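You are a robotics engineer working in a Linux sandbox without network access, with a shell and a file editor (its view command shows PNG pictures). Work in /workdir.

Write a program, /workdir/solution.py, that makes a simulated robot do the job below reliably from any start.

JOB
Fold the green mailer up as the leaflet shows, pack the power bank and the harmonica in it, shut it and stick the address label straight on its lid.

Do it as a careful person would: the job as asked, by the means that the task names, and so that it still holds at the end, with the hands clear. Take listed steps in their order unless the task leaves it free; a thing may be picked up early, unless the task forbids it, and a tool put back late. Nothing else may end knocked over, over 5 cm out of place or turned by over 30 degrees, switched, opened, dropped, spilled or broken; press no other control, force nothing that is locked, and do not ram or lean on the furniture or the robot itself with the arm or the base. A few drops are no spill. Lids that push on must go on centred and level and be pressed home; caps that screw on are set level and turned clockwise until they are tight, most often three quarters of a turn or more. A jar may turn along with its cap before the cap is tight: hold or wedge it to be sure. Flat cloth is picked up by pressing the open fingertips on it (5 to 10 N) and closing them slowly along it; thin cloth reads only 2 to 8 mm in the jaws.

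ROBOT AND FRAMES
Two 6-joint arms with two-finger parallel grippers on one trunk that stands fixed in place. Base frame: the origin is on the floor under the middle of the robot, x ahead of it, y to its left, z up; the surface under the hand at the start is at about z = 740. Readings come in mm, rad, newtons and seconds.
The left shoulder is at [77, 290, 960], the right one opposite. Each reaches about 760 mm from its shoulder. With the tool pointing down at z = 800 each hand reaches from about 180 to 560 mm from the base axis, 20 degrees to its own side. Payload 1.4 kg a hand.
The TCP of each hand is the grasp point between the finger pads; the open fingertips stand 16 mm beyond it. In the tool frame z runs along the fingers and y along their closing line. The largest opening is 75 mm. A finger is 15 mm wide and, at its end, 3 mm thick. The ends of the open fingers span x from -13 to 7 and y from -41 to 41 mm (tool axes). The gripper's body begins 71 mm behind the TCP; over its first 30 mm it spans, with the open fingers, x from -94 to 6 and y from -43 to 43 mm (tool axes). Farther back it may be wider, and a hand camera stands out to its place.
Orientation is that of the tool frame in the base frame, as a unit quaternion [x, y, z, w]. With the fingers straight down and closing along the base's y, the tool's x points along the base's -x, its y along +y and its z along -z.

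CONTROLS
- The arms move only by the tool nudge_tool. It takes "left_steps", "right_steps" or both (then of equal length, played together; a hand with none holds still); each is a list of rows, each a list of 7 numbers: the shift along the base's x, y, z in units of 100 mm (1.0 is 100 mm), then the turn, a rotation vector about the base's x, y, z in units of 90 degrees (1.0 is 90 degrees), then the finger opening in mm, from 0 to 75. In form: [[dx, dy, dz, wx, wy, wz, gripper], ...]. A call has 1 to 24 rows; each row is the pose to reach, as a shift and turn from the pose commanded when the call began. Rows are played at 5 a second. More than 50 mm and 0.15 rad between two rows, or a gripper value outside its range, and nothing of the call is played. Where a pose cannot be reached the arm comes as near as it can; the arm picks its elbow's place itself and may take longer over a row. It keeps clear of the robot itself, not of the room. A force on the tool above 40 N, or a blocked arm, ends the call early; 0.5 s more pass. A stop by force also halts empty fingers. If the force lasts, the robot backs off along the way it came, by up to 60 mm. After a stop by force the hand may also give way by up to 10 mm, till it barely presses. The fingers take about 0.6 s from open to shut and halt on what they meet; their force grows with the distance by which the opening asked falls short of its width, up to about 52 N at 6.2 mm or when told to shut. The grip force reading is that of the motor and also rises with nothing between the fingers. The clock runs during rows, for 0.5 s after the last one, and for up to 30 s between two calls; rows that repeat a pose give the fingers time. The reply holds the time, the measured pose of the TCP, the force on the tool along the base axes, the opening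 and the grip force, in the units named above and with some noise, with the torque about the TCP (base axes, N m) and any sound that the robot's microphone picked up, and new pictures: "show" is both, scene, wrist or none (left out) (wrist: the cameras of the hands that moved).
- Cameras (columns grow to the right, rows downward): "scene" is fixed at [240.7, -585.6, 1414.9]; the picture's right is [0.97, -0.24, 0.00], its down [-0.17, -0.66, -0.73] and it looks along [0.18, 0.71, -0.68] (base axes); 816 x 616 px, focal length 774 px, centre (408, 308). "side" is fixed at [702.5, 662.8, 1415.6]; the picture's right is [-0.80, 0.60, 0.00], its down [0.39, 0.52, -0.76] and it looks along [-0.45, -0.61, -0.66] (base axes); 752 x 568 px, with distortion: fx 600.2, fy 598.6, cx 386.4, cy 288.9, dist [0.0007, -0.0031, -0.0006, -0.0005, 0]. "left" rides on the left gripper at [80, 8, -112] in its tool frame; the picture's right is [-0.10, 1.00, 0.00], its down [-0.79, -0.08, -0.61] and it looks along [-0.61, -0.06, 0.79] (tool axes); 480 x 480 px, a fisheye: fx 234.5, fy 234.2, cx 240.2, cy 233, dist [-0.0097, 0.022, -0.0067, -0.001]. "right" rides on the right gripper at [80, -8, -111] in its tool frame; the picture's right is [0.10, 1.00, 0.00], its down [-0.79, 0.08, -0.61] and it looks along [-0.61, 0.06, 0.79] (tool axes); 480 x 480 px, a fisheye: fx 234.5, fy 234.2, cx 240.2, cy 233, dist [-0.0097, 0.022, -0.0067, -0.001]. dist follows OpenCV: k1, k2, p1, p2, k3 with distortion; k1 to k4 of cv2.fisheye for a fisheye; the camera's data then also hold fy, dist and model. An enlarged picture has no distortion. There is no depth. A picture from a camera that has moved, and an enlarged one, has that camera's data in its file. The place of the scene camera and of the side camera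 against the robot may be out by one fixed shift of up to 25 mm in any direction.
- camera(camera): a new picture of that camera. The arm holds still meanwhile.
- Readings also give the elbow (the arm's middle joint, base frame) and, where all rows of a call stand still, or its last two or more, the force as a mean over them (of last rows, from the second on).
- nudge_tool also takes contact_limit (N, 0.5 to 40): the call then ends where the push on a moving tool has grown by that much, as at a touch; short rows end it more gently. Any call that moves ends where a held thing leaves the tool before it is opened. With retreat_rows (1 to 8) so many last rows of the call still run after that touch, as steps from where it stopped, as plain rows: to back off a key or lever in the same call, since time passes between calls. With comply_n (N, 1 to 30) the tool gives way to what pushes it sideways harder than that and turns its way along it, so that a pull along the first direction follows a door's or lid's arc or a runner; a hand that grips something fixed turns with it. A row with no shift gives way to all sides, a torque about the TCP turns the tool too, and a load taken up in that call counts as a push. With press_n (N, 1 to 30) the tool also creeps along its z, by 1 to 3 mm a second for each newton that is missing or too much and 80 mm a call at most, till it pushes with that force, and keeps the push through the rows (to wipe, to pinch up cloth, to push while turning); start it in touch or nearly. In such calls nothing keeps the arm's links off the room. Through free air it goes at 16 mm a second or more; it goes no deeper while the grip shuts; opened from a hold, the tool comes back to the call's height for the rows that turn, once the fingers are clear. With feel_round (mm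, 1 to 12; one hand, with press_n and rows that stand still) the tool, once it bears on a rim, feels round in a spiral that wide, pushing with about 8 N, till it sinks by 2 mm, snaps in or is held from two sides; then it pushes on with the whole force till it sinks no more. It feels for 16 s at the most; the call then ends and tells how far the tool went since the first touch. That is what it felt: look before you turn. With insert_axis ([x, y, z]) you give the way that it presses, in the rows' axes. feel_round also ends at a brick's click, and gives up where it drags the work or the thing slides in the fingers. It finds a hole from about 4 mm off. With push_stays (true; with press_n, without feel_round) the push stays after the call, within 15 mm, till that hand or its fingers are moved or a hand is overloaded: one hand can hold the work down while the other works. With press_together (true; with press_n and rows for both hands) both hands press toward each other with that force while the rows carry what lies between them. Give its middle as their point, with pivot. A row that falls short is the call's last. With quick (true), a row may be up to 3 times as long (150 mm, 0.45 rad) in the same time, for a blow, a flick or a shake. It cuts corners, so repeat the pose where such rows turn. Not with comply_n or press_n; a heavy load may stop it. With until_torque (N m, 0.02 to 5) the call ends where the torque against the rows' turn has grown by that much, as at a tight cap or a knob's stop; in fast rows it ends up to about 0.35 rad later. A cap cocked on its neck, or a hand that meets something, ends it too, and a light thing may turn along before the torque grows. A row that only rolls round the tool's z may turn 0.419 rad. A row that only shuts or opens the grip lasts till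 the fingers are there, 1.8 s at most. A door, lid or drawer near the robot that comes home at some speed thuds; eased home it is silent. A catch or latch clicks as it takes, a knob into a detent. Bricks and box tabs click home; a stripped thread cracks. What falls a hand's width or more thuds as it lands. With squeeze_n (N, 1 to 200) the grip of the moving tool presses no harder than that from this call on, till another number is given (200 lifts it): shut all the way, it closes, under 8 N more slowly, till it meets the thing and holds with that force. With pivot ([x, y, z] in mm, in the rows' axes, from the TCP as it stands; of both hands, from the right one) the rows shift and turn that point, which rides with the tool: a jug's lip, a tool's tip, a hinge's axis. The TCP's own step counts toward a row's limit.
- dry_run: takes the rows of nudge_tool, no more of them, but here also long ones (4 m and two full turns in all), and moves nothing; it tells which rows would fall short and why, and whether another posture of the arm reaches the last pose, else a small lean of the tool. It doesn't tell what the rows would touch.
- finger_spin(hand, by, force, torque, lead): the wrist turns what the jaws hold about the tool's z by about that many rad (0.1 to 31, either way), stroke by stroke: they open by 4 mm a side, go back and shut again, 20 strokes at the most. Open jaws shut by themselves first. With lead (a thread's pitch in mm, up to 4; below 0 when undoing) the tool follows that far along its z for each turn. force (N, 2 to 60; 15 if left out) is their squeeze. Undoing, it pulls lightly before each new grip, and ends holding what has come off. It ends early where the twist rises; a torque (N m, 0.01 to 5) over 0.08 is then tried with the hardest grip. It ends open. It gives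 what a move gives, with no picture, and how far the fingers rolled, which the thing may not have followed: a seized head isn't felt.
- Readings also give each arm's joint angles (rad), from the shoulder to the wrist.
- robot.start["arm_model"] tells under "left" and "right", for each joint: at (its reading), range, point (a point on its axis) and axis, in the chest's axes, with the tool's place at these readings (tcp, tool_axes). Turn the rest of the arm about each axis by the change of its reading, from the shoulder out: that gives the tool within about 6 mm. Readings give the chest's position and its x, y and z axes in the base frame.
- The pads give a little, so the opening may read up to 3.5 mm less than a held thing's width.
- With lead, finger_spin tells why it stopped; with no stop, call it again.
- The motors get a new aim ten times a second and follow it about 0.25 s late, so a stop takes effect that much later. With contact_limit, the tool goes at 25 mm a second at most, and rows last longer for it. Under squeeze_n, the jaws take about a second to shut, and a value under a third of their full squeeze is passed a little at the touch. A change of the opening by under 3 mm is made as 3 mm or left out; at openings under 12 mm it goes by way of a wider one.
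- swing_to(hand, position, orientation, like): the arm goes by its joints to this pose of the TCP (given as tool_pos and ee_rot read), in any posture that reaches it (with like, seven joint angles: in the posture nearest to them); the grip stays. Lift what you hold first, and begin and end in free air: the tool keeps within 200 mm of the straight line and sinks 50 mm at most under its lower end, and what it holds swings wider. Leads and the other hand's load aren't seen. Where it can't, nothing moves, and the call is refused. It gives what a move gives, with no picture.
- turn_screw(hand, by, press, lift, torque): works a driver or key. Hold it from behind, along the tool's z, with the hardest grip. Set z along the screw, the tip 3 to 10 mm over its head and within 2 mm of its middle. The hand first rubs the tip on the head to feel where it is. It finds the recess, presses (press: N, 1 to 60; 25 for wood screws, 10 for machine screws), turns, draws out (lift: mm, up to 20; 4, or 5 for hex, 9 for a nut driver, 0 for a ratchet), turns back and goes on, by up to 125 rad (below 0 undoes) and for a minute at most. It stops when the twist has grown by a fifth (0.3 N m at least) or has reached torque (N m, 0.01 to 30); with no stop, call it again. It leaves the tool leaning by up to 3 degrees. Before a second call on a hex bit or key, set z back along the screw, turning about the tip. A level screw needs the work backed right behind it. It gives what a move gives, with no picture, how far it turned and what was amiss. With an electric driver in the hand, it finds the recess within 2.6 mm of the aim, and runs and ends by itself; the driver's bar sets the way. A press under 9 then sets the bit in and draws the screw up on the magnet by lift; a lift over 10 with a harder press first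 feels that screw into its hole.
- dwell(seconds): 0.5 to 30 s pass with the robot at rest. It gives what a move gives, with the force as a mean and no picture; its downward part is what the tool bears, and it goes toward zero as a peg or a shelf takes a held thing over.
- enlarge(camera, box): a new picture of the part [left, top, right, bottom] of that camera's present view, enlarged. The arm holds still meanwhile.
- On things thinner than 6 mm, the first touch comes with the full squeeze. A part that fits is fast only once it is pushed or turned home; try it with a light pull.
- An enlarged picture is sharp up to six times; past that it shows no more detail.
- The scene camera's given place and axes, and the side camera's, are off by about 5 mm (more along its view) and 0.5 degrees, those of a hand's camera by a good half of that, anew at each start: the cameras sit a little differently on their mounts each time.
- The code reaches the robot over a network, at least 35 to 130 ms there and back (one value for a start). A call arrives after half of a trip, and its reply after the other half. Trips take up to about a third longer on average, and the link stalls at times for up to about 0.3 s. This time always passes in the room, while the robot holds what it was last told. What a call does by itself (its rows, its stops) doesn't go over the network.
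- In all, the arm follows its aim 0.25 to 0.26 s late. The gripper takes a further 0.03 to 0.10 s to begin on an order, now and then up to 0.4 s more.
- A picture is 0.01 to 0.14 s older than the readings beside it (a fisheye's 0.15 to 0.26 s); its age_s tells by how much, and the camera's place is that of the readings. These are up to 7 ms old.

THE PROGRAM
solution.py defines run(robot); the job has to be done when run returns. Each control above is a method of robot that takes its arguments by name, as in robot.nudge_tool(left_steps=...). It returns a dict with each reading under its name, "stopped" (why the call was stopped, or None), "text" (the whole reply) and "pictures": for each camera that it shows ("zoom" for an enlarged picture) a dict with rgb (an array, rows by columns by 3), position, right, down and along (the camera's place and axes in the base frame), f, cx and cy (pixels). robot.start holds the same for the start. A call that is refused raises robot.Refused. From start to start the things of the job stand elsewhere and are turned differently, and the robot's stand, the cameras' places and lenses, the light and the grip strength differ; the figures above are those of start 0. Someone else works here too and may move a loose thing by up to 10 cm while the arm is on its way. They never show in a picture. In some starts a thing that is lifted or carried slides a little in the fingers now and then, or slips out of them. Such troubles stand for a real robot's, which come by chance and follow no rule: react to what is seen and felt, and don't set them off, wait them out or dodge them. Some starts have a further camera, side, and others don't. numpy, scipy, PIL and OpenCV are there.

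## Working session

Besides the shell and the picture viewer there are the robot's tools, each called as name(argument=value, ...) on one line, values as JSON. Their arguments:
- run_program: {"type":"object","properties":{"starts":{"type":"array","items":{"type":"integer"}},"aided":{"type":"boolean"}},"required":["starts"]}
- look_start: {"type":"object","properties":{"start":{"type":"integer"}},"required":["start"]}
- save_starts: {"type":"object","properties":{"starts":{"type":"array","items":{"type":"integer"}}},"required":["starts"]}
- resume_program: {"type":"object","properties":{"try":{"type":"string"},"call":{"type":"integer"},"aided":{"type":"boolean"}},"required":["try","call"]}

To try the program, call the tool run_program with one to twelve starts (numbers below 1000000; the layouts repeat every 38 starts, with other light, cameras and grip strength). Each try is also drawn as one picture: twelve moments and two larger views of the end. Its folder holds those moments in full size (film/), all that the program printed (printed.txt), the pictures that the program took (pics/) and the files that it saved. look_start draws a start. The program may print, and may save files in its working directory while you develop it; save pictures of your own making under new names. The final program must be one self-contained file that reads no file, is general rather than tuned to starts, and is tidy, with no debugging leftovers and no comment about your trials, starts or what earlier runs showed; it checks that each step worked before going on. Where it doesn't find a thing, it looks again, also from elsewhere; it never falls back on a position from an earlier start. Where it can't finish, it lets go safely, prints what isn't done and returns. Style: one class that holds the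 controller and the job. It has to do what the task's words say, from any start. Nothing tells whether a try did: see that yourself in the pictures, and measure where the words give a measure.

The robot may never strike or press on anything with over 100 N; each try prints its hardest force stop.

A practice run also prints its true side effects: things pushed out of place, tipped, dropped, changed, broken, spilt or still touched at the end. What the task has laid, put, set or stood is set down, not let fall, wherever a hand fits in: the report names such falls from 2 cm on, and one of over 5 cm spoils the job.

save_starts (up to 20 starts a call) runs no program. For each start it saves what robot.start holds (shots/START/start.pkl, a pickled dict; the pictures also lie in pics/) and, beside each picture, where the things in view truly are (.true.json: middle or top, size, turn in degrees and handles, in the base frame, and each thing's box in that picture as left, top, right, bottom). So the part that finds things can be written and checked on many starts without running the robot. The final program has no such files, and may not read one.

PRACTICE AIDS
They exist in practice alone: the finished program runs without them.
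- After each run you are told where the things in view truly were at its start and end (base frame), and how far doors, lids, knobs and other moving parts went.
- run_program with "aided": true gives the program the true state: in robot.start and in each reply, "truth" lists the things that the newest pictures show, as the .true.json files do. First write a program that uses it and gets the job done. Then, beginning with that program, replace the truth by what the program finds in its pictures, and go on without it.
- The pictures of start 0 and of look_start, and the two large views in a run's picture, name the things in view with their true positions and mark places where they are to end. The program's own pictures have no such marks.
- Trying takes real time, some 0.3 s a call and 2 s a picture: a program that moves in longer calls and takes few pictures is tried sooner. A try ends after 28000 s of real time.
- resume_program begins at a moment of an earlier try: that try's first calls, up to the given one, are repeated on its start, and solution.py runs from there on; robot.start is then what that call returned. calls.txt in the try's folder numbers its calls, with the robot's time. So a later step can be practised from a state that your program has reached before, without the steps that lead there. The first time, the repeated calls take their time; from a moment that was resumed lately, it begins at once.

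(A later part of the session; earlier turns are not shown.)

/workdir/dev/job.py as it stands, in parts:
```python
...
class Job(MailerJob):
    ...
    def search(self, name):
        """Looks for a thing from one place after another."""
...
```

```bash
cd /workdir; for s in 95 82 101; do echo "== $s"; grep -n "STEP lift the back" runs/066_start$s/log.txt | head -1; sed -n '/STEP lift the back/,$p' runs/066_start$s/log.txt | grep -v "^   " | cut -c1-220 | head -24; done
```

```text
== 95
52:#125 t238 STEP lift the back wall
#125 t238 STEP lift the back wall
#131 see [351.2  30.7 -92.6] moved [ 1.1 -0.9  0.2] {front:2,Lfrontear:-2,Louter:2,Ltop:-2} 0.97 [139] ERR [-0.8 -1.3  0.7] 
#135 loaded [158.7  84.9   1.7] err [-0.0 -4.1  1.7] {}
#146 down [170.1 104.5   2.7] err [ 1.7 -1.1  1.0] {Lbackear:15}
#147 wedged [ 95.7 104.8  11.1] err [ 2.8  0.6 -2.6] {Lbackear:28,back:13}
#153 lifted [94.4 94.2 30.0] err [ 1.4 -0.6 -2.6] {Lbackear:30,back:39}
#157 see [349.9  30.0 -92.9] moved [-1.3 -0.6 -0.2] {back:13,lid:-2,Lfrontear:-2,Lbackear:16,Ltop:-2} 0.98 [132] ERR [-2.1 -2.0  0.5] 
#157 t290 STEP raise the back wall
#166 swept 2.85 -2.69 err [ 6.9 -2.2 -7.0] {Lwing:46,Lbackear:17,lid:5} box(-1, 3, -2, 0)
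#170 see [351.7  29.5 -94.1] moved [ 1.8 -0.5 -1.3] {back:41,lid:-2,tuck:-2,Lfrontear:-2,Lbackear:16,Lwing:19} 0.98 [142] ERR [-1.3 -1.5  0.4] 
#170 t314 STEP raise the front wall
#176 see [351.4  31.1 -94.2] moved [-0.3  1.6 -0.1] {back:40,Lbackear:16,Lwing:21} 0.97 [169, 172] ERR [-1.6  0.1  0.5] 
#182 tipped err [ 1.4 -3.6  1.2] {Lwing:22,back:37,Lbackear:17,front:39} box(0, 16, -1, 38)
#186 taken 7.2 err [-0.2  0.8  0.3] {Lwing:22,front:11,back:35,Lbackear:17} box(-1, 15, -1, 35)
#195 see [ 469.2   50.4 -107.2] moved [117.8  19.3 -13.0] {back:-11,lid:-2,Rfrontear:16,Rbackear:2,Lfrontear:-35,Lbackear:4,Louter:4,Ltop:115,Linner:38,Lwing:-2} 0.74 [20, 11] ERR [102.2  20.4 -12.4] TRUE{'left front ear
#195 t367 STEP raise the front wall
#195 t367 TROUBLE the left hand cannot reach [627.0  54.0 771.0]
#209 see [406.0  49.9 -95.6] moved [-63.1  -0.5  11.6] {front:7,back:-5,lid:-4,Rfrontear:18,Rbackear:20,Router:5,Lfrontear:-11,Lbackear:117,Louter:-2,Ltop:115,Linner:39,Lwing:49} 0.72 [10, 57] ERR [39.0 19.9 -0.8] TRUE{'
#209 t389 STEP raise the front wall
#215 tipped err [ 1.3 -3.0  1.9] {Lwing:22,Lbackear:17,back:37,front:39} box(24, -37, 1, 37)
#222 t412 NOTE ['stopped in row 4 (right hand): the force on the tool passed its limit at 41 N (the readings are from after the stop); the commande']
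#222 t412 TROUBLE a hand met something
#236 see [350.1  28.9 -93.8] moved [-55.9 -21.0   1.7] {back:9,lid:-4,Rinner:2,Lbackear:16,Louter:-3,Ltop:-18,Linner:27,Lwing:22} 0.97 [164, 166] ERR [-1.9 -1.1  0.3] TRUE{'left inner': 0, 'left top': 0}
END 246 453.6
== 82
58:#127 t243 STEP lift the back wall
#127 t243 STEP lift the back wall
#132 see [328.7 -59.3 -86.4] moved [ 0.7 -0.5  0.1] {front:2,Lfrontear:-2,Louter:2,Linner:-2,Lwing:2} 0.97 [135] ERR [-11.3  -1.3   0.0] 
#138 loaded [157.8  85.5   1.7] err [-0.9 -3.5  1.7] {} box(-1, 11, 0, 0)
#153 down [172.0 103.9  -0.1] err [ 3.6 -1.5 -1.8] {Lbackear:19} box(-1, 11, -1, 0)
#154 wedged [ 97.1 108.6   9.7] err [ 3.9  4.4 -4.2] {Lbackear:29,back:10} box(-1, 11, -1, 0)
#159 lifted [94.7 98.1 32.8] err [1.6 3.0 0.0] {Lbackear:31,Lwing:-3,back:38} box(-1, 11, -1, 0)
#163 see [327.3 -59.7 -86.6] moved [-1.5 -0.4 -0.2] {front:1,back:13,lid:-3,Lfrontear:-2,Lbackear:21,Louter:2,Linner:-2,Lwing:4} 0.97 [139] ERR [-12.7  -1.7   0.1] 
#163 t301 STEP raise the back wall
#172 swept 2.62 -2.49 err [ 6.1 -2.0 -9.6] {Lwing:57,Lbackear:20,lid:5} box(0, 16, -2, 0)
#176 see [330.6 -60.7 -88.7] moved [ 3.3 -0.9 -2.0] {back:40,lid:-3,Lbackear:19,Louter:2,Linner:-2,Lwing:21} 0.97 [151] ERR [-12.4  -1.7   0.1] 
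#176 t324 STEP raise the front wall
#182 see [331.6 -60.3 -88.7] moved [ 1.0  0.3 -0.1] {back:39,lid:-2,Lbackear:19,Linner:-2,Lwing:25} 0.97 [180, 164] ERR [-11.4  -1.3   0.2] 
#189 tipped err [-0.5 -3.6 -0.3] {lid:2,Lwing:27,back:36,Lbackear:20,tuck:5,front:40} box(0, 22, 1, 36)
#193 taken 7.0 err [ 0.8  0.4 -0.4] {Lwing:27,front:12,back:35,Lbackear:20} box(-1, 21, 1, 35)
#202 see [ 440.1  -11.8 -102.1] moved [108.5  48.5 -13.4] {front:4,back:-10,Rfrontear:5,Router:-3,Rinner:2,Lfrontear:-36,Lbackear:4,Louter:3,Ltop:-8,Linner:-11,Lwing:-8} 0.67 [21, 25] ERR [ 86.1  47.2 -13.8] TRUE{'left f
#202 t378 STEP raise the front wall
#204 t386 NOTE ['stopped in row 6 (left hand): the force on the tool passed its limit at 40 N (the readings are from after the stop); the commanded']
#204 t386 TROUBLE a hand met something
#208 t392 NOTE ['stopped in row 3 (left hand): the force on the tool passed its limit at 40 N (the readings are from after the stop); the commanded']
#218 see [372.8 -66.5 -86.2] moved [-67.3 -54.7  15.9] {front:15,back:-5,tuck:-3,Rfrontear:43,Rbackear:44,Router:-9,Rtop:2,Rwing:-2,Lfrontear:12,Lbackear:109,Louter:21,Ltop:-8,Linner:-11,Lwing:34} 0.74 [8, 40] ERR [19.8 
#218 t410 STEP raise the front wall
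#225 tipped err [ 4.3 -7.4 -2.0] {Lwing:27,back:36,Lbackear:20,front:41} box(-8, -19, -2, 37)
#228 t430 NOTE ['stopped in row 5 (right hand): the force on the tool passed its limit at 50 N (the readings are from after the stop); the commande']
#228 t430 TROUBLE a hand met something
== 101
61:#144 t282 STEP lift the back wall
#144 t282 STEP lift the back wall
#149 see [391.7  -7.3 -90.3] moved [-1.9 -2.2 -0.1] {back:-2,lid:2,Lfrontear:-3,Louter:-2,Linner:3} 0.97 [113] ERR [-0.3 -4.3 -0.5] 
#153 loaded [159.9  88.1   4.6] err [ 1.2 -0.9  4.6] {} box(-4, 0, 0, 0)
#164 down [168.9 105.8   3.5] err [0.7 0.1 1.9] {Lbackear:16} box(-4, 0, 0, 0)
#165 wedged [ 98.1 107.0  10.7] err [ 5.2  2.8 -3.0] {Lbackear:29,back:12} box(-4, 0, 0, 0)
#171 lifted [96.6 96.2 31.0] err [ 3.5  1.4 -1.7] {Lbackear:30,back:38} box(-4, 0, 0, 0)
#175 see [391.8  -7.3 -90.4] moved [ 0.0  0.1 -0.1] {back:8,lid:3,Lfrontear:-4,Lbackear:12,Louter:-3,Ltop:2,Linner:2} 0.97 [103] ERR [-0.2 -4.3 -0.6] TRUE{'left back ear': 18}
#175 t334 STEP lift the back wall
#179 loaded [160.7  87.8   4.6] err [ 2.0 -1.2  4.6] {Lbackear:18,back:12,Lwing:-2} box(-4, 0, 0, 0)
#186 down [171.3 105.4   3.7] err [ 2.8 -0.1  1.9] {Lbackear:20,Lwing:-2,back:11} box(-4, 0, 0, 0)
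#187 wedged [ 90.6 100.0  12.8] err [-2.0 -4.0 -0.8] {Lbackear:26,back:22} box(-4, 1, 0, 0)
#191 lifted [89.8 88.7 26.1] err [-2.9 -6.1 -6.4] {Lbackear:29,Lwing:-2,back:42} box(-4, 0, 1, 0)
#195 see [390.9  -6.8 -90.0] moved [-0.9  0.4  0.4] {back:10,Lfrontear:-2,Lbackear:18,Louter:-2,Ltop:2,Linner:2,Lwing:-2} 0.96 [113] ERR [-1.1 -3.8 -0.5] 
#195 t370 STEP raise the back wall
#204 swept 2.59 -5.13 err [ 6.0 -4.2 -9.8] {Lwing:62,Lbackear:20,lid:6} box(-3, 3, -1, 0)
#208 see [391.8  -8.4 -91.7] moved [ 0.9 -1.6 -1.7] {front:3,back:38,Lfrontear:-4,Lbackear:19,Lwing:22} 0.96 [114] ERR [-2.2 -4.4 -0.8] 
#208 t394 STEP raise the front wall
#214 see [396.1  -7.1 -91.6] moved [4.3 1.4 0.1] {back:38,lid:2,tuck:-1,Rfrontear:-2,Rbackear:-2,Rwing:-1,Lbackear:19,Lwing:28} 0.97 [138, 177] ERR [ 2.1 -3.1 -0.8] 
#220 tipped err [ 0.2 -1.6  5.3] {Lwing:30,back:36,Lbackear:20,front:40} box(-3, 11, 1, 37)
#224 taken 8.2 err [1.5 1.2 1.7] {Lwing:30,front:9,back:34,Lbackear:20} box(-3, 10, 1, 35)
#233 see [ 491.1   19.4 -106.3] moved [ 95.0  26.5 -14.7] {front:6,back:-9,tuck:-4,Rfrontear:28,Rbackear:3,Router:-6,Rtop:2,Rinner:-2,Rwing:-2,Lfrontear:-20,Lbackear:19,Louter:8,Ltop:118,Linner:30} 0.75 [19, 36] ERR [ 84
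#233 t447 STEP raise the front wall
#233 t447 TROUBLE the left hand cannot reach [631.0  38.0 781.0]
#247 see [455.3   2.5 -91.5] moved [-35.8 -16.9  14.8] {front:11,back:-8,lid:3,tuck:-7,Rfrontear:28,Rbackear:21,Router:-9,Rinner:-3,Rwing:-3,Lfrontear:-15,Lbackear:107,Louter:-8,Ltop:116,Linner:29,Lwing:43} 0.70 [16, 46]
```

```bash
cd /workdir; grep -h "tipped" -A1 runs/066_start{81,90,103,108,77,79,84,86}/log.txt | grep taken | cut -c1-120; for s in 77 79 81; do echo "== $s"; sed -n '/STEP fold the left wing/,$p' runs/066_start$s/log.txt | grep -v "^   " | cut -c1-200 | head -17; done
```

```text
#191 taken 4.0 err [1.6 2.2 0.3] {Lwing:25,front:19,back:33,Lbackear:20} box(2, 5, -1, 34)
#242 taken 2.7 err [-1.3  5.4  3.6] {Lwing:31,front:19,back:34,Lbackear:17} box(1, 17, 0, 35)
#176 taken 2.6 err [-0.2  8.2  6.2] {Lwing:23,front:16,back:38,Lbackear:18} box(-1, 18, -1, 39)
#281 taken 2.9 err [0.7 5.7 3.3] {Lwing:23,front:18,back:35,Lbackear:17} box(-2, 18, 0, 36)
#195 taken 3.5 err [-0.4  3.9  2.3] {Lwing:24,front:17,back:34,Lbackear:15} box(-2, 11, -1, 35)
#252 taken 3.4 err [0.7 3.8 1.3] {Lwing:23,front:19,back:34,Lbackear:15} box(0, -3, 0, 34)
#199 taken 3.5 err [-0.1  6.5  6.4] {Lwing:26,front:15,back:36,Lbackear:16} box(1, 10, 0, 37)
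== 77
#536 t945 STEP fold the left wing
#540 taken 2.4 err [ 1.6 -0.0 -0.8] {Lwing:-3}
#543 see [391.1  11.4 -89.9] moved [-1.5 -2.7 -0.1] {Lwing:-3} 0.97 [97] ERR [ 0.1 -2.6 -0.4] 
#557 wing rolled err [13.6 14.2 -2.8] {Lwing:106} box(9, 10, -6, 0)
#558 wing pinched 10.3 err [16.5 13.2 -3.5] {Lwing:106,lid:2} box(9, 10, -6, 0)
#560 wing free err [-0.2 -1.2 -3.3] {Lwing:60,lid:2} box(8, 8, -5, 0)
#562 see [400.2  -0.2 -95.2] moved [  9.0 -11.6  -5.3] {tuck:2,Lwing:54} 0.96 [111] ERR [ 1.2 -3.2 -0.3] 
#562 t990 STEP fold the left wing
#568 t1004 NOTE ['stopped in row 4 (left hand): the held thing left the tool; the commanded pose is now the measured one']
#572 wing rolled err [7.5 6.6 3.5] {Lwing:6}
#573 wing pinched 8.1 err [10.7  6.6  2.6] {Lwing:7}
#575 wing free err [ 0.5 -0.1 -5.3] {Lwing:23} box(-2, -1, 1, 0)
#577 see [399.7  -0.8 -94.2] moved [-0.5 -0.6  1.0] {lid:2,Lwing:22} 0.95 [117] ERR [ 0.7 -2.8 -0.4] 
#577 t1019 STEP fold the left wing
#588 wing rolled err [-17.3  -8.8   7.5] {Lwing:160,lid:-4} box(0, 2, -2, 0)
#589 wing pinched 8.4 err [-3.7 -4.4  0.7] {Lwing:160,lid:-4} box(0, 2, -1, 0)
#591 wing free err [-1.1  0.5 -3.5] {Lwing:90,lid:-2} box(-1, 2, -1, 0)
== 79
#599 t1070 STEP fold the left wing
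#605 taken 2.4 err [ 1.5 -1.4 -1.4] {Lwing:-3} box(-1, -16, 0, 1)
#608 see [397.1   3.8 -90.5] moved [-0.6 -0.7 -0.1] {tuck:2,Lwing:-3} 0.94 [117] ERR [15.1 -2.2 -0.3] 
#620 t1105 NOTE ['stopped in row 2 (left hand): the held thing left the tool; the commanded pose is now the measured one']
#622 wing rolled err [13.8 14.3 -1.7] {Lwing:106} box(9, -5, -6, 0)
#623 wing pinched 9.1 err [16.1 14.4 -3.7] {Lwing:108} box(9, -4, -6, 0)
#625 wing free err [-1.2 -0.1 -1.3] {Lwing:60,lid:2} box(7, -8, -3, 0)
#627 see [404.4  -6.3 -94.6] moved [  7.3 -10.1  -4.1] {lid:3,Ltop:98,Lwing:48} 0.94 [147] ERR [15.4 -3.3 -0.2] TRUE{'left wing': 60}
#627 t1118 STEP fold the left wing
#635 t1134 NOTE ['stopped in row 4 (left hand): the held thing left the tool; the commanded pose is now the measured one']
#639 wing rolled err [7.7 8.3 1.4] {Lwing:19} box(1, -11, -1, 0)
#640 wing pinched 9.6 err [10.1  7.6  0.7] {Lwing:15} box(1, -11, -1, 0)
#642 wing free err [ 0.5 -0.9 -7.0] {Lwing:29} box(-1, -14, 1, 0)
#644 see [405.9  -6.4 -94.2] moved [ 1.5 -0.1  0.5] {lid:5,Ltop:97,Lwing:28} 0.91 [135] ERR [14.9 -2.4 -0.3] 
#644 t1148 STEP fold the left wing
#651 t1164 NOTE ['stopped in row 4 (left hand): the held thing left the tool; the commanded pose is now the measured one']
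#653 t1167 NOTE ['stopped in row 4 (left hand): the held thing left the tool; the commanded pose is now the measured one']
== 81
#540 t958 STEP fold the left wing
#544 taken 2.4 err [-1.5 -0.3  0.5] {Lwing:-3} box(1, -6, 0, 1)
#547 see [396.5  21.0 -89.6] moved [ 1.0 -1.5 -0.1] {tuck:2,Lwing:-4} 0.98 [122] ERR [ 6.5 -0.0  0.1] TRUE{'left top': 93}
#558 wing rolled err [-2.5 -2.2 -0.6] {Lwing:166} box(0, -8, 1, 0)
#559 wing pinched 8.0 err [-0.9 -2.0 -0.4] {Lwing:172} box(0, -8, 1, 0)
#561 wing free err [ 0.8 -0.8 -2.8] {Lwing:93} box(0, -8, 1, 0)
#563 see [395.1  21.1 -88.9] moved [-1.5  0.1  0.7] {Lwing:90} 0.96 [128] ERR [6.1 0.1 0.3] TRUE{'left top': 93}
#563 t1001 STEP fold the right wing
#570 see [396.4  23.0 -88.9] moved [ 1.3  1.8 -0.0] {Rwing:-2,Lwing:90} 0.96 [131, 121] ERR [7.4 2.0 0.2] TRUE{'left top': 93}
#574 taken 2.6 err [-0.0 -0.7 -0.3] {Lwing:92} box(2, -5, 0, 0)
#577 see [397.3  24.5 -88.9] moved [0.9 1.5 0.0] {Lwing:90} 0.96 [92] ERR [6.3 3.5 0.0] 
#588 wing rolled err [-2.0 -2.2  1.2] {Rwing:164,lid:-2} box(4, -8, -1, 0)
#589 wing pinched 9.0 err [-1.8 -2.0  1.4] {Rwing:171} box(4, -8, -1, 0)
#591 wing free err [-0.3 -1.4 -2.6] {Rwing:93,Lwing:92} box(4, -8, -1, 0)
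#593 see [394.8  23.7 -90.0] moved [-2.5 -0.8 -1.0] {Rwing:89,Lwing:90} 0.96 [112] ERR [5.8 3.7 0.0] 
#593 t1054 STEP fold the tuck flap
#597 taken 2.8 err [ 0.5 -5.1 -2.6] {tuck:21,Rwing:93,Lwing:92} box(4, -6, 0, 0)
```

```bash
cd /workdir; for s in 77 79 81 90; do echo "== $s"; sed -n '/STEP fold the left wing/,/wing free/p' runs/066_start$s/log.txt | cut -c1-130 | sed -n 4,22p; done; grep -h "wing rolled" runs/06[3-6]_start*/log.txt | cut -c1-110
```

```text
== 77
     -2.2 -10.18 2.5 err [  0.3 -10.3  -8.3] {Lwing:11,lid:3} box(-3, 0, 0, 0)
     13.8 0.34 0.67 err [-0.9  1.1 -4.4] {Lwing:14,lid:5} box(-3, 0, 0, 0)
     29.8 6.27 0.73 err [ 0.6  7.4 -2.1] {Lwing:22,lid:6} box(-3, 0, 0, 0)
     29.8 2.4 1.86 err [-0.3  3.4 -2.2] {Lwing:25,lid:6} box(-4, 0, 1, 0)
     49.0 4.58 2.29 err [ 2.9  4.1 -1.8] {Lwing:43,lid:7} box(-4, -1, 1, 1)
     77.0 -4.51 3.11 err [-3.0 -6.5 -3.4] {Lwing:87} box(-4, -1, 1, 0)
     105.0 8.04 2.3 err [ 8.0  1.3 -6.8] {Lwing:92,lid:-2} box(-1, 3, -1, 0)
     105.0 7.41 3.75 err [ 7.4  1.5 -6.2] {Lwing:92,lid:-2} box(-1, 3, -2, 0)
     105.0 6.32 5.08 err [ 6.3  1.8 -5.8] {Lwing:92,lid:-2} box(0, 4, -2, 1)
     105.0 5.18 6.0 err [ 5.2  2.5 -5.0] {Lwing:93,lid:-2} box(0, 4, -2, 1)
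     133.0 10.28 6.0 err [10.3  9.0 -3.9] {Lwing:101,lid:2} box(6, 7, -4, 0)
     161.0 13.59 6.0 err [13.6 14.2 -2.8] {Lwing:106} box(9, 10, -6, 0)
#557 wing rolled err [13.6 14.2 -2.8] {Lwing:106} box(9, 10, -6, 0)
#558 wing pinched 10.3 err [16.5 13.2 -3.5] {Lwing:106,lid:2} box(9, 10, -6, 0)
#560 wing free err [-0.2 -1.2 -3.3] {Lwing:60,lid:2} box(8, 8, -5, 0)
#562 t990 STEP fold the left wing
     63.0 -10.63 2.5 err [-7.2 -8.4 -4.1] {Lwing:60} box(-3, -1, 0, 0)
     98.0 0.38 0.59 err [ 0.4  0.6 -1.8] {Lwing:58} box(-3, -1, 0, 0)
     133.0 2.84 0.65 err [2.8 2.3 0.0] {Lwing:32} box(-3, -2, 1, 0)
== 79
     -2.13 -11.38 2.5 err [ -0.4 -11.6  -9.8] {Lwing:11,lid:3} box(-2, -15, 1, 0)
     13.87 0.27 0.45 err [-0.4  1.1 -5.6] {Lwing:14,lid:5} box(-2, -15, 1, 0)
     29.87 5.44 0.5 err [ 1.6  6.0 -3.1] {Lwing:21,lid:5} box(-3, -15, 1, 0)
     49.0 5.85 1.48 err [ 3.8  5.0 -2.6] {Lwing:40,lid:6} box(-3, -16, 1, 1)
     77.0 -3.34 2.53 err [-1.6 -7.2 -4.2] {Lwing:84} box(-3, -16, 1, 0)
     105.0 9.47 1.93 err [ 9.5  0.1 -6.3] {Lwing:91,lid:-4} box(-1, -13, 0, 0)
     105.0 8.02 3.64 err [ 8.0  0.6 -6.8] {Lwing:92,lid:-3} box(-1, -13, -1, 0)
     105.0 6.12 5.08 err [ 6.1  2.1 -6.0] {Lwing:92,lid:-3} box(0, -12, -1, 0)
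     105.0 5.44 6.0 err [ 5.4  2.8 -5.5] {Lwing:92,lid:-3} box(1, -11, -1, 0)
#620 t1105 NOTE ['stopped in row 2 (left hand): the held thing left the tool; the commanded pose is now the measured one']
     133.0 10.89 6.0 err [10.9  8.1 -4.0] {Lwing:100} box(5, -8, -4, 0)
     161.0 13.76 6.0 err [13.8 14.3 -1.7] {Lwing:106} box(9, -5, -6, 0)
#622 wing rolled err [13.8 14.3 -1.7] {Lwing:106} box(9, -5, -6, 0)
#623 wing pinched 9.1 err [16.1 14.4 -3.7] {Lwing:108} box(9, -4, -6, 0)
#625 wing free err [-1.2 -0.1 -1.3] {Lwing:60,lid:2} box(7, -8, -3, 0)
#627 t1118 STEP fold the left wing
     49.0 -14.95 2.5 err [ -7.9 -13.1  -4.2] {Lwing:60} box(-2, -16, 1, 0)
     77.0 -1.51 0.0 err [-1.1 -0.5 -5.2] {Lwing:59} box(-2, -16, 1, 0)
     105.0 8.27 0.0 err [ 8.3  1.4 -7.4] {Lwing:53} box(-2, -16, 1, 0)
== 81
     -2.82 -6.37 2.5 err [-1.5 -6.6 -7.4] {Lwing:8,lid:2} box(0, -7, 0, 0)
     13.18 -3.65 1.35 err [-1.4 -2.8 -5.0] {Lwing:15,lid:4} box(0, -7, 0, 0)
     29.18 5.01 0.7 err [ 0.8  5.7 -1.9] {Lwing:20,lid:5} box(0, -7, 0, 0)
     49.0 8.07 1.6 err [ 4.9  6.9 -0.9] {Lwing:36,lid:6} box(-1, -8, 1, 0)
     49.0 2.1 3.05 err [ 2.0  1.2 -1.5] {Lwing:45,lid:5} box(-1, -8, 1, 1)
     77.0 -6.22 3.43 err [-5.0 -6.3  0.4] {Lwing:93} box(-1, -8, 1, 0)
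     105.0 -3.45 2.31 err [-3.4 -4.8 -0.0] {Lwing:117} box(-1, -8, 1, 0)
     133.0 1.6 1.69 err [ 1.6 -3.1 -0.9] {Lwing:141} box(0, -8, 1, 0)
     161.0 -2.48 1.98 err [-2.5 -2.2 -0.6] {Lwing:166} box(0, -8, 1, 0)
#558 wing rolled err [-2.5 -2.2 -0.6] {Lwing:166} box(0, -8, 1, 0)
#559 wing pinched 8.0 err [-0.9 -2.0 -0.4] {Lwing:172} box(0, -8, 1, 0)
#561 wing free err [ 0.8 -0.8 -2.8] {Lwing:93} box(0, -8, 1, 0)
== 90
     -2.62 -11.34 2.5 err [ -1.8 -11.6  -6.8] {Lwing:12,lid:3} box(0, 4, 0, 0)
     13.38 1.41 0.46 err [-0.5  1.9 -2.6] {Lwing:15,lid:4} box(0, 4, 0, 0)
     29.38 4.89 0.71 err [ 0.7  5.4 -0.4] {Lwing:24,lid:6} box(0, 4, 0, 0)
     49.0 4.85 1.59 err [ 2.4  4.8 -0.6] {Lwing:44,lid:6} box(0, 3, 0, 0)
     77.0 -4.47 2.47 err [-3.7 -3.6 -1.5] {Lwing:91,lid:2} box(0, 3, 0, 0)
     105.0 -3.49 1.66 err [-3.5 -2.8 -1.4] {Lwing:118} box(0, 3, 0, 0)
     133.0 4.11 1.03 err [ 4.1 -2.2 -4.9] {Lwing:138} box(0, 3, 0, 0)
     161.0 0.33 1.77 err [ 0.3 -1.1 -3.0] {Lwing:163} box(0, 3, 0, 0)
#629 wing rolled err [ 0.3 -1.1 -3.0] {Lwing:163} box(0, 3, 0, 0)
#630 wing pinched 12.7 err [ 0.8 -2.5 -2.4] {Lwing:165} box(0, 3, 0, 0)
#632 wing free err [-0.3 -0.9 -1.3] {Lwing:94} box(0, 3, 0, 0)
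#595 wing rolled err [-3.0 -1.9  0.6] {Lwing:167,Ltop:80,Linner:99}
#626 wing rolled err [-0.2  0.4  1.5] {Rwing:162,Ltop:80,Linner:99}
#596 wing rolled err [-2.3  2.8  1.6] {Lwing:164}
#626 wing rolled err [0.3 2.2 1.3] {Rwing:165}
#629 wing rolled err [-2.5 -2.7  1.4] {Lwing:166,Ltop:84}
#660 wing rolled err [-6.5  8.1  8.7] {Rwing:14,Ltop:84,lid:8,Rbackear:-71,Lwing:94} box(-1, -2, 0, 1)
#676 wing rolled err [1.2 4.8 1.2] {Rwing:163,Ltop:84,Rbackear:-70} box(-2, 2, 2, 0)
#596 wing rolled err [-2.9 -3.1  3.6] {Lwing:166} box(2, -2, 1, 0)
#628 wing rolled err [-14.2   5.5  14.9] {Rwing:18,lid:8,Lwing:93} box(4, -4, -1, 1)
#643 wing rolled err [-2.1  3.4  0.9] {Rwing:164} box(2, -1, 1, 0)
#607 wing rolled err [-4.4 -1.6  3.2] {Lwing:167,lid:-2} box(-1, -3, 1, 0)
#638 wing rolled err [-4.6  7.8  9.0] {Rwing:13,lid:8,Lwing:94} box(3, -6, -1, 1)
#653 wing rolled err [1.1 3.3 0.7] {Rwing:162}
#641 wing rolled err [-3.0 -1.3  2.0] {Lwing:165}
#673 wing rolled err [-4.0  8.9 11.2] {Rwing:17,lid:8,Lwing:93} box(3, -1, 0, 0)
#689 wing rolled err [1.7 3.7 2.6] {Rwing:162} box(1, 2, 2, 0)
#545 wing rolled err [-0.6 -1.1 -0.8] {Lwing:166} box(-3, 4, 1, 0)
#578 wing rolled err [ 1.3 -1.3 -0.6] {Rwing:164} box(1, 3, -1, 0)
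#656 wing rolled err [ 0.3 -2.7 -1.5] {Lwing:166} box(-4, 3, 2, 0)
#686 wing rolled err [-0.5 -3.5  0.5] {Rwing:165}
#557 wing rolled err [13.6 14.2 -2.8] {Lwing:106} box(9, 10, -6, 0)
#572 wing rolled err [7.5 6.6 3.5] {Lwing:6}
#588 wing rolled err [-17.3  -8.8   7.5] {Lwing:160,lid:-4} box(0, 2, -2, 0)
#622 wing rolled err [13.8 14.3 -1.7] {Lwing:106} box(9, -5, -6, 0)
#639 wing rolled err [7.7 8.3 1.4] {Lwing:19} box(1, -11, -1, 0)
#658 wing rolled err [5.7 7.8 1.7] {Lwing:20} box(1, -12, -2, 0)
#558 wing rolled err [-2.5 -2.2 -0.6] {Lwing:166} box(0, -8, 1, 0)
#588 wing rolled err [-2.0 -2.2  1.2] {Rwing:164,lid:-2} box(4, -8, -1, 0)
#667 wing rolled err [ 0.3 -3.6 -0.8] {Lwing:167,Router:12,Rinner:35,Rbackear:83} box(-1, -6, 0, 0)
#697 wing rolled err [-0.5 -1.5 -2.7] {Rwing:165,Rbackear:84,Rinner:35} box(3, -4, 0, 0)
#629 wing rolled err [ 0.3 -1.1 -3.0] {Lwing:163} box(0, 3, 0, 0)
#660 wing rolled err [-0.8 -1.3  1.0] {Rwing:163} box(3, 2, -1, 0)
```

```bash
cd /workdir; for s in 81 90 103 108; do echo "== $s"; sed -n '/STEP fold the right wing/,/wing free/p' runs/066_start$s/log.txt | grep "^   " | cut -c1-100 | sed -n 1,7p; done; grep -h " see " runs/066_start*/log.txt | python3 -c "
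import sys,re
import numpy as np
R=[]
for l in sys.stdin:
    m=re.search(r'} (\d\.\d\d) \[',l); e=re.search(r'ERR \[(.*?)\]',l)
    if m and e: R.append((float(m[1]),*[float(x) for x in e[1].split()]))
R=np.array(R);print(len(R),np.percentile(R[:,0],[0,1,2,3,5,10,25,50]));print(R[np.argsort(R[:,0])[:22]])
"
```

```text
== 81
     -3.93 -7.38 2.5 err [  0.5  -7.6 -10.5] {Rwing:4,lid:3} box(3, -6, 0, 0)
     12.07 -3.56 1.17 err [-0.2 -2.7 -7.1] {Rwing:9,lid:5} box(3, -7, 0, 0)
     28.07 5.77 0.53 err [ 1.6  6.4 -2.8] {Rwing:13,lid:6} box(3, -7, -1, 1)
     49.0 11.63 1.57 err [ 6.3 11.0 -1.1] {Rwing:22,lid:7} box(4, -8, -1, 1)
     49.0 3.8 3.66 err [ 2.5  3.5 -2.5] {Rwing:37,lid:7} box(4, -8, -1, 2)
     77.0 -11.98 4.35 err [-10.2  -9.4   0.8] {Rwing:100,lid:2} box(4, -8, -1, 0)
     105.0 -6.2 2.19 err [-6.2 -3.9  3.4] {Rwing:121} box(4, -8, -1, 0)
== 90
     -0.26 -13.47 2.5 err [ -0.6 -13.2  -8.2] {Rwing:7,lid:5} box(3, 3, 0, 0)
     15.74 3.37 0.08 err [-1.4  4.0 -0.0] {Rwing:9,Lwing:94,lid:6} box(3, 3, 0, 0)
     31.74 7.09 0.68 err [0.2 8.1 1.6] {Rwing:13,Lwing:94,lid:8} box(3, 2, -1, 0)
     31.74 3.75 1.96 err [-1.4  5.2  1.1] {Rwing:14,Lwing:94,lid:9} box(3, 2, -1, 0)
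     49.0 -2.82 2.63 err [-2.7 -1.2  0.1] {Rwing:51,lid:10} box(4, 1, -1, 1)
     77.0 -3.66 2.13 err [-2.9 -3.9  0.7] {Rwing:88,lid:2} box(4, 1, -1, 0)
     105.0 -0.31 1.47 err [-0.3 -3.1  0.9] {Rwing:113} box(4, 1, -1, 0)
== 103
     -0.83 -9.92 2.5 err [-1.2 -9.8 -6.4] {Rwing:7,lid:4} box(0, 5, -1, 0)
     15.17 2.44 0.71 err [ 0.6  2.8 -2.4] {Rwing:9,Lwing:92,lid:6} box(0, 5, -1, 0)
     31.17 8.79 1.15 err [2.1 9.2 0.0] {Rwing:14,Lwing:92,lid:7} box(1, 4, -1, 0)
     31.17 6.42 2.74 err [1.6 6.7 0.0] {Rwing:15,Lwing:92,lid:8} box(1, 4, -1, 0)
     31.17 -0.96 3.89 err [-0.3 -0.7 -1.3] {Rwing:26,lid:8} box(1, 3, -1, 1)
     49.0 -2.84 3.72 err [-1.5 -2.4 -1.1] {Rwing:52,lid:7} box(1, 3, -2, 1)
     77.0 -6.16 3.21 err [-5.2 -4.7 -1.8] {Rwing:92,lid:2} box(1, 3, -1, 0)
== 108
     -3.52 -8.46 2.5 err [-0.4 -8.6 -7.9] {Rwing:4,lid:3} box(0, 2, 0, 0)
     12.48 -0.51 0.98 err [ 0.0 -0.0 -3.9] {Rwing:8,lid:6} box(0, 2, 0, 0)
     28.48 5.05 0.89 err [ 0.6  5.7 -1.0] {Rwing:12,lid:7} box(0, 2, 0, 1)
     49.0 12.9 1.79 err [ 5.6 13.2  1.4] {Rwing:17,Lwing:93,lid:9}
     49.0 5.8 4.12 err [2.5 6.1 0.3] {Rwing:31,lid:9}
     77.0 -8.7 5.16 err [ -6.7 -10.1   0.7] {Rwing:95,lid:2}
     105.0 -8.02 3.59 err [-8.0 -4.6  3.8] {Rwing:123}
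332 [0.67   0.7331 0.7562 0.8472 0.89   0.911  0.94   0.96  ]
[[ 6.700e-01  8.610e+01  4.720e+01 -1.380e+01]
 [ 7.000e-01  4.830e+01  6.500e+00 -2.000e-01]
 [ 7.200e-01  3.900e+01  1.990e+01 -8.000e-01]
 [ 7.300e-01 -3.200e+00  1.100e+00  0.000e+00]
 [ 7.400e-01  1.980e+01 -6.500e+00  2.300e+00]
 [ 7.400e-01  1.022e+02  2.040e+01 -1.240e+01]
 [ 7.500e-01  8.410e+01  2.340e+01 -1.500e+01]
 [ 7.600e-01 -4.500e+00 -1.100e+00 -5.000e-01]
 [ 8.000e-01 -4.900e+00 -1.200e+00  0.000e+00]
 [ 8.100e-01  5.600e+00  2.600e+00  3.000e-01]
 [ 8.500e-01 -3.800e+00 -1.900e+00 -3.000e-01]
 [ 8.500e-01 -2.800e+00  1.200e+00  2.000e-01]
 [ 8.600e-01 -2.300e+00  1.700e+00  2.000e-01]
 [ 8.900e-01 -1.260e+01 -3.000e+00 -2.000e-01]
 [ 8.900e-01  1.550e+01 -2.300e+00  1.000e-01]
 [ 8.900e-01  9.000e-01 -4.770e+01  3.100e+00]
 [ 8.900e-01  1.620e+01 -2.200e+00  1.000e-01]
 [ 8.900e-01 -3.100e+00 -2.000e-01 -1.000e-01]
 [ 8.900e-01  1.520e+01 -2.600e+00 -1.000e-01]
 [ 9.000e-01 -5.400e+00 -3.300e+00 -6.000e-01]
 [ 9.000e-01 -2.500e+00  1.000e+00  2.000e-01]
 [ 9.000e-01 -3.700e+00 -2.000e+00 -4.000e-01]]
```

```bash
cd /workdir; for s in 84; do echo "== $s"; sed -n '/STEP raise the right side/,/STEP pack the power/p' runs/066_start$s/log.txt | grep -v "^   " | cut -c1-200 | head -60; done
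```

```text
== 84
#454 t813 STEP raise the right side
#456 box up err [ 2.4 -2.5 -1.7] {Lwing:-3} box(-3, -5, 0, 1)
#462 under err [ 0.9  0.2 -1.3] {} box(-4, -2, 0, 1)
#463 box down err [ 3.6 -3.2 -1.8] {Rinner:4,Rtop:5,Router:8,Rbackear:84} box(2, -1, 0, 1)
#471 see [393.5  14.1 -89.5] moved [1.4 0.1 0.2] {tuck:3,Rbackear:81,Router:27,Rtop:8,Rinner:-4,Lwing:-3} 0.98 [133] ERR [2.5 2.1 0.3] TRUE{'right inner': 1, 'right top': 1}
#471 t841 STEP latch the right side
#487 rolled err [-1.2 -0.0 35.4] {Rinner:7} box(3, -3, -1, 0)
#489 pinched 0.0 867.8 err [-20.4  11.7   9.1] {Rinner:48,Rtop:98} box(2, -2, -1, 0)
#490 drawn 44.0 0 err [-18.3   0.9  -5.9] {Rinner:61,Rtop:99} box(3, -2, -1, 0)
#491 drawn 44.4 0 err [-16.6  -2.8  -6.5] {Rinner:61,Rtop:99} box(3, -2, -1, 0)
#494 pinched 0.0 876.6 err [-17.3   2.4   3.8] {Rinner:57,Rtop:98} box(4, -2, -1, 0)
#495 drawn 44.4 0 err [-16.7  -3.8  -7.7] {Rinner:62,Rtop:98} box(4, -2, -1, 0)
#496 drawn 44.8 0 err [-16.5  -4.0  -5.6] {Rinner:62,Rtop:98} box(4, -2, -1, 0)
#499 pinched 0.0 885.4 err [-17.3   2.1   4.0] {Rinner:57,Rtop:98} box(5, -2, -1, 0)
#500 drawn 44.2 0 err [-16.0  -6.8 -10.2] {Rinner:62,Rtop:98} box(5, -2, -1, 0)
#501 drawn 44.2 0 err [-16.7  -6.1  -7.3] {Rinner:62,Rtop:98} box(5, -2, -1, 0)
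#508 seated err [  4.1  -3.6 -17.2] {Rinner:48,Router:23,Rtop:81,Rwing:-4,lid:-2} box(8, -2, -1, 0)
#511 see [395.4 -10.9 -89.0] moved [  1.9 -25.0   0.5] {Rbackear:81,Router:60,Rtop:45,Rinner:75,Rwing:25,Lwing:-3} 0.95 [67] ERR [  3.4 -16.9   1.5] TRUE{'right inner': 36, 'right top': 58}
#511 t907 STEP latch the right side
#523 rolled err [-6.1 -1.1  0.9] {Rinner:56,Rtop:110} box(-16, -3, -1, 0)
#525 pinched 2.5 930.1 err [-14.7  -1.8  -2.5] {Router:15,Rinner:36,Rtop:62} box(-13, -3, -2, 0)
#526 drawn 10.9 0 err [-8.5 -6.6 -8.4] {Router:15,Rinner:36,Rtop:62} box(-13, -3, -2, 0)
#527 drawn 10.4 0 err [-9.2 -5.2 -5.9] {Router:15,Rinner:36,Rtop:62} box(-13, -3, -2, 0)
#530 pinched 2.2 939.0 err [-9.6 -5.6 -6.6] {Router:15,Rinner:34,Rtop:57} box(-6, -2, -2, 1)
#531 drawn 14.4 0 err [-7.7 -9.1 -7.4] {Router:15,Rinner:34,Rtop:57} box(-6, -3, -2, 0)
#532 drawn 13.7 0 err [ -7.3 -10.3  -5.2] {Router:15,Rinner:34,Rtop:57} box(-6, -3, -2, 0)
#535 pinched 2.2 947.5 err [-7.1 -0.7 -3.4] {Router:15,Rinner:34,Rtop:57} box(-6, -3, -2, 0)
#536 drawn 19.1 0 err [-4.5 -5.3 -3.2] {Router:15,Rinner:34,Rtop:57} box(-6, -3, -2, 0)
#537 drawn 17.4 0 err [-6.7 -2.8 -5.7] {Router:15,Rinner:34,Rtop:57} box(-6, -3, -2, 0)
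#544 seated err [  5.4  -0.4 -19.4] {Rfrontear:84,Rinner:52,Rtop:50,Rwing:-2} box(-6, -3, -2, 0)
#547 see [395.0 -26.7 -90.3] moved [ -0.4 -15.9  -1.3] {Rbackear:81,Router:37,Rtop:56,Rinner:78,Rwing:21,Lwing:-3} 0.91 [82] ERR [  3.0 -21.7   1.1] TRUE{'right inner': 35, 'right wing': -2}
#547 t968 STEP latch the right side
#549 box up err [-1.5 -1.3 -1.0] {Lwing:-3,Rinner:35} box(1, -3, 0, 2)
#550 brought home err [-0.4 -1.9 -2.2] {Lwing:-3,Rinner:35}
#552 see [395.2 -13.8 -89.5] moved [  2.4 -23.2   0.7] {lid:-3,Rbackear:81,Router:37,Rtop:55,Rinner:78,Rwing:25,Lwing:-3} 0.94 [75] ERR [  3.2 -21.8   0.7] TRUE{'back': 90, 'right inner': 35}
#566 rolled err [-12.3   1.2   1.1] {Router:13,Rbackear:84,Rinner:35,Rtop:60} box(-21, -3, 0, 0)
#568 pinched 2.5 1001.0 err [-9.7  4.7 -4.3] {Router:13,Rinner:33,Rtop:57} box(-11, 1, 0, 1)
#569 drawn 12.0 0 err [-7.3 -1.0 -4.5] {Router:13,Rinner:33,Rtop:57} box(-11, 0, 0, 0)
#570 drawn 11.7 0 err [-6.8 -2.4 -2.3] {Router:13,Rinner:33,Rtop:57} box(-11, 0, 0, 0)
#573 pinched 2.2 1009.9 err [-9.1 -1.8 -3.5] {Router:13,Rbackear:84,Rinner:33,Rtop:57} box(-8, 0, -1, 0)
#574 drawn 14.2 0 err [-6.4 -6.5 -4.1] {Router:13,Rbackear:84,Rinner:33,Rtop:57} box(-7, -1, -1, 0)
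#575 drawn 13.9 0 err [-7.1 -5.9 -3.6] {Router:13,Rbackear:84,Rinner:33,Rtop:57} box(-7, -1, -1, 0)
#578 pinched 2.2 1018.3 err [-5.6 -7.1 -8.1] {Router:13,Rbackear:83,Rinner:33,Rtop:57} box(-3, -1, -1, 1)
#579 drawn 19.3 0 err [ -3.9 -11.1  -7.7] {Router:13,Rbackear:83,Rinner:33,Rtop:57} box(-3, -1, -1, 0)
#580 drawn 19.6 0 err [ -4.1 -10.8  -5.9] {Router:13,Rbackear:83,Rinner:33,Rtop:57} box(-3, -1, -1, 0)
#587 seated err [  8.3   2.6 -20.4] {Rbackear:83,Rinner:47,Rtop:54} box(-3, -1, -1, 0)
#590 see [394.9 -58.7 -88.2] moved [ -0.4 -44.8   1.4] {Rwing:41,Lwing:-3} 0.89 [43] ERR [  0.9 -47.7   3.1] TRUE{'back': 88, 'right inner': 35, 'right top': 58}
#592 box up err [-1.2  0.2 -0.8] {Lwing:-3,Rinner:35} box(0, -2, 0, 3)
#593 brought home err [ 0.6 -2.1 -2.2] {Lwing:-3,Rinner:35} box(2, -1, 0, 0)
#595 see [389.7 -49.4 -87.7] moved [  1.6 -50.1   2.2] {back:97,lid:-3,tuck:-3,Rwing:48,Lwing:-3} 0.91 [76] ERR [  2.7 -48.4   2.3] TRUE{'back': 88, 'right inner': 35, 'right top': 58}
#602 see [390.9 -19.0 -90.1] moved [ 1.2 30.4 -2.3] {Rbackear:84,Router:34,Rtop:9,Rwing:25,Louter:42,Ltop:20} 0.90 [62, 90] ERR [  3.9 -17.0   0.2] TRUE{'left top': 93, 'left outer': 90, 'left inner':
#602 t1059 STEP pack the power bank
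```

```bash
cd /workdir; for s in 84 81; do echo "== $s"; sed -n '/STEP latch the right side/,/ rolled/p' runs/066_start$s/log.txt | cut -c1-130 | head -17; done; grep -B3 "STEP raise the right side" runs/066_start84/log.txt | cut -c1-200;  grep -h " rolled err" runs/06[3-6]_start*/log.txt | grep -v wing | awk '{print}' | cut -c1-100 | sort -t'[' -k2 | awk 'NR%1==0' | grep -E "[0-9][0-9]\.[0-9]" | head -20
```

```text
== 84
#471 t841 STEP latch the right side
     34.93 -3.17 1.0 err [-3.5 -1.3  1.4] {Rtop:2,Router:39} box(3, -3, -1, 1)
     59.93 -4.4 0.43 err [-2.3  1.3  4.9] {Rinner:4,Rtop:5,Router:58} box(3, -3, -1, 1)
     79.93 -0.15 0.0 err [ 0.2 -1.7  2.0] {Rinner:5,Rtop:6,Router:75} box(3, -3, -1, 1)
     99.93 -0.23 0.0 err [-1.0 -2.1  4.2] {Rinner:5,Rtop:6} box(3, -3, -1, 1)
     119.93 3.74 0.0 err [ 0.8 -1.4  6.1] {Rinner:13,Rtop:16} box(3, -3, -1, 0)
     139.93 4.02 0.67 err [-2.2 -1.6  7.1] {Rinner:14,Rtop:35} box(3, -3, -1, 0)
     159.93 0.07 1.4 err [-6.0 -2.9  2.3] {Rinner:14,Rtop:58} box(3, -3, -1, 0)
     179.93 2.33 1.41 err [-5.7 -2.2  2.3] {Rinner:12,Rtop:78} box(3, -3, -1, 0)
     199.93 13.89 1.83 err [-3.6 -2.5 13.9] {Rinner:11,Rtop:82} box(3, -3, -1, 0)
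     199.93 13.52 4.33 err [-3.9 -2.0 13.5] {Rinner:11,Rtop:82} box(3, -3, -1, 0)
     199.93 12.98 6.0 err [-3.7 -2.5 13.0] {Rinner:11,Rtop:82} box(3, -3, -1, 0)
     219.93 24.6 6.0 err [-1.8 -2.6 24.6] {Rinner:10} box(3, -3, -1, 0)
     239.93 30.64 6.0 err [-1.3 -3.1 30.6] {Rinner:8} box(3, -3, -1, 0)
     259.93 35.39 6.0 err [-1.2 -0.0 35.4] {Rinner:7} box(3, -3, -1, 0)
#487 rolled err [-1.2 -0.0 35.4] {Rinner:7} box(3, -3, -1, 0)
#511 t907 STEP latch the right side
== 81
#459 t827 STEP latch the right side
     35.19 -4.57 1.0 err [-3.8  0.1  2.9] {Rinner:2,Rtop:2,Router:40} box(3, -5, 0, 0)
     60.19 -0.4 0.18 err [-1.0 -3.1 -1.0] {Rinner:4,Rtop:5,Router:57} box(3, -5, 0, 0)
     80.19 2.08 0.11 err [ 1.8 -3.5 -1.7] {Rinner:4,Rtop:5,Router:75} box(3, -5, 0, 0)
     100.19 -0.5 0.48 err [-0.8 -2.3  1.5] {Rinner:6,Rtop:7} box(3, -5, 0, 0)
     120.19 3.35 0.39 err [ 1.7 -2.6  3.8] {Rinner:13,Rtop:17} box(3, -5, 0, 0)
     140.19 2.01 0.99 err [-0.4 -2.2  2.9] {Rinner:14,Rtop:39} box(3, -5, 0, 0)
     160.19 1.93 1.35 err [-1.3 -3.2  2.5] {Rinner:14,Rtop:59} box(3, -5, 0, 0)
     180.19 1.38 1.7 err [-1.9 -2.8  1.4] {Rinner:12,Rtop:81} box(3, -5, 0, 0)
     200.19 1.91 1.95 err [-1.6 -1.1  1.9] {Rinner:11,Rtop:98} box(3, -5, 0, 0)
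     220.19 3.95 2.29 err [0.4 0.6 4.0] {Rinner:27,Rtop:100} box(3, -5, 0, 0)
#472 t848 NOTE ['stopped in row 4 (right hand): the held thing left the tool; the commanded pose is now the measured one']
     240.19 4.43 3.01 err [-1.2  0.4  4.4] {Rinner:48,Rtop:100} box(3, -5, 0, 0)
     260.19 7.21 3.8 err [-3.1  0.7  7.2] {Rinner:74} box(2, -5, 0, 0)
     260.19 7.28 5.1 err [-1.9  1.3  7.3] {Rinner:75} box(2, -5, 0, 0)
     260.19 7.19 6.0 err [-1.2  1.5  7.2] {Rinner:76} box(2, -5, 0, 0)
#476 rolled err [-1.2  1.5  7.2] {Rinner:76} box(2, -5, 0, 0)
#446 see [387.9  12.5 -90.7] moved [-1.0  1.3 -0.0] {tuck:3,Rbackear:81,Rtop:7,Rinner:-6,Lwing:-3} 0.97 [139, 178] ERR [ 3.9  1.5 -0.1] TRUE{'right inner': 0, 'right top': 0}
#451 taken 2.5 err [-0.7 -2.1 -0.1] {Lwing:-3} box(2, -5, 0, 1)
#454 see [385.4  13.0 -90.9] moved [-2.5  0.6 -0.2] {tuck:4,Rbackear:80,Rtop:6,Rinner:-5,Lwing:-3} 0.97 [158] ERR [2.4 2.0 0.1] TRUE{'right inner': 0}
#454 t813 STEP raise the right side
#487 rolled err [-1.2 -0.0 35.4] {Rinner:7} box(3, -3, -1, 0)
#566 rolled err [-12.3   1.2   1.1] {Router:13,Rbackear:84,Rinner:35,Rtop:60} box(-21, -3, 0, 0)
#536 rolled err [-15.0   0.1  -1.0] {Rfrontear:76,Router:14,Rtop:69,Rbackear:-39}
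#467 rolled err [-3.4 -2.0 38.4] {Rinner:6}
#503 rolled err [-6.7  0.5 38.6] {Rtop:111,Router:54}
```

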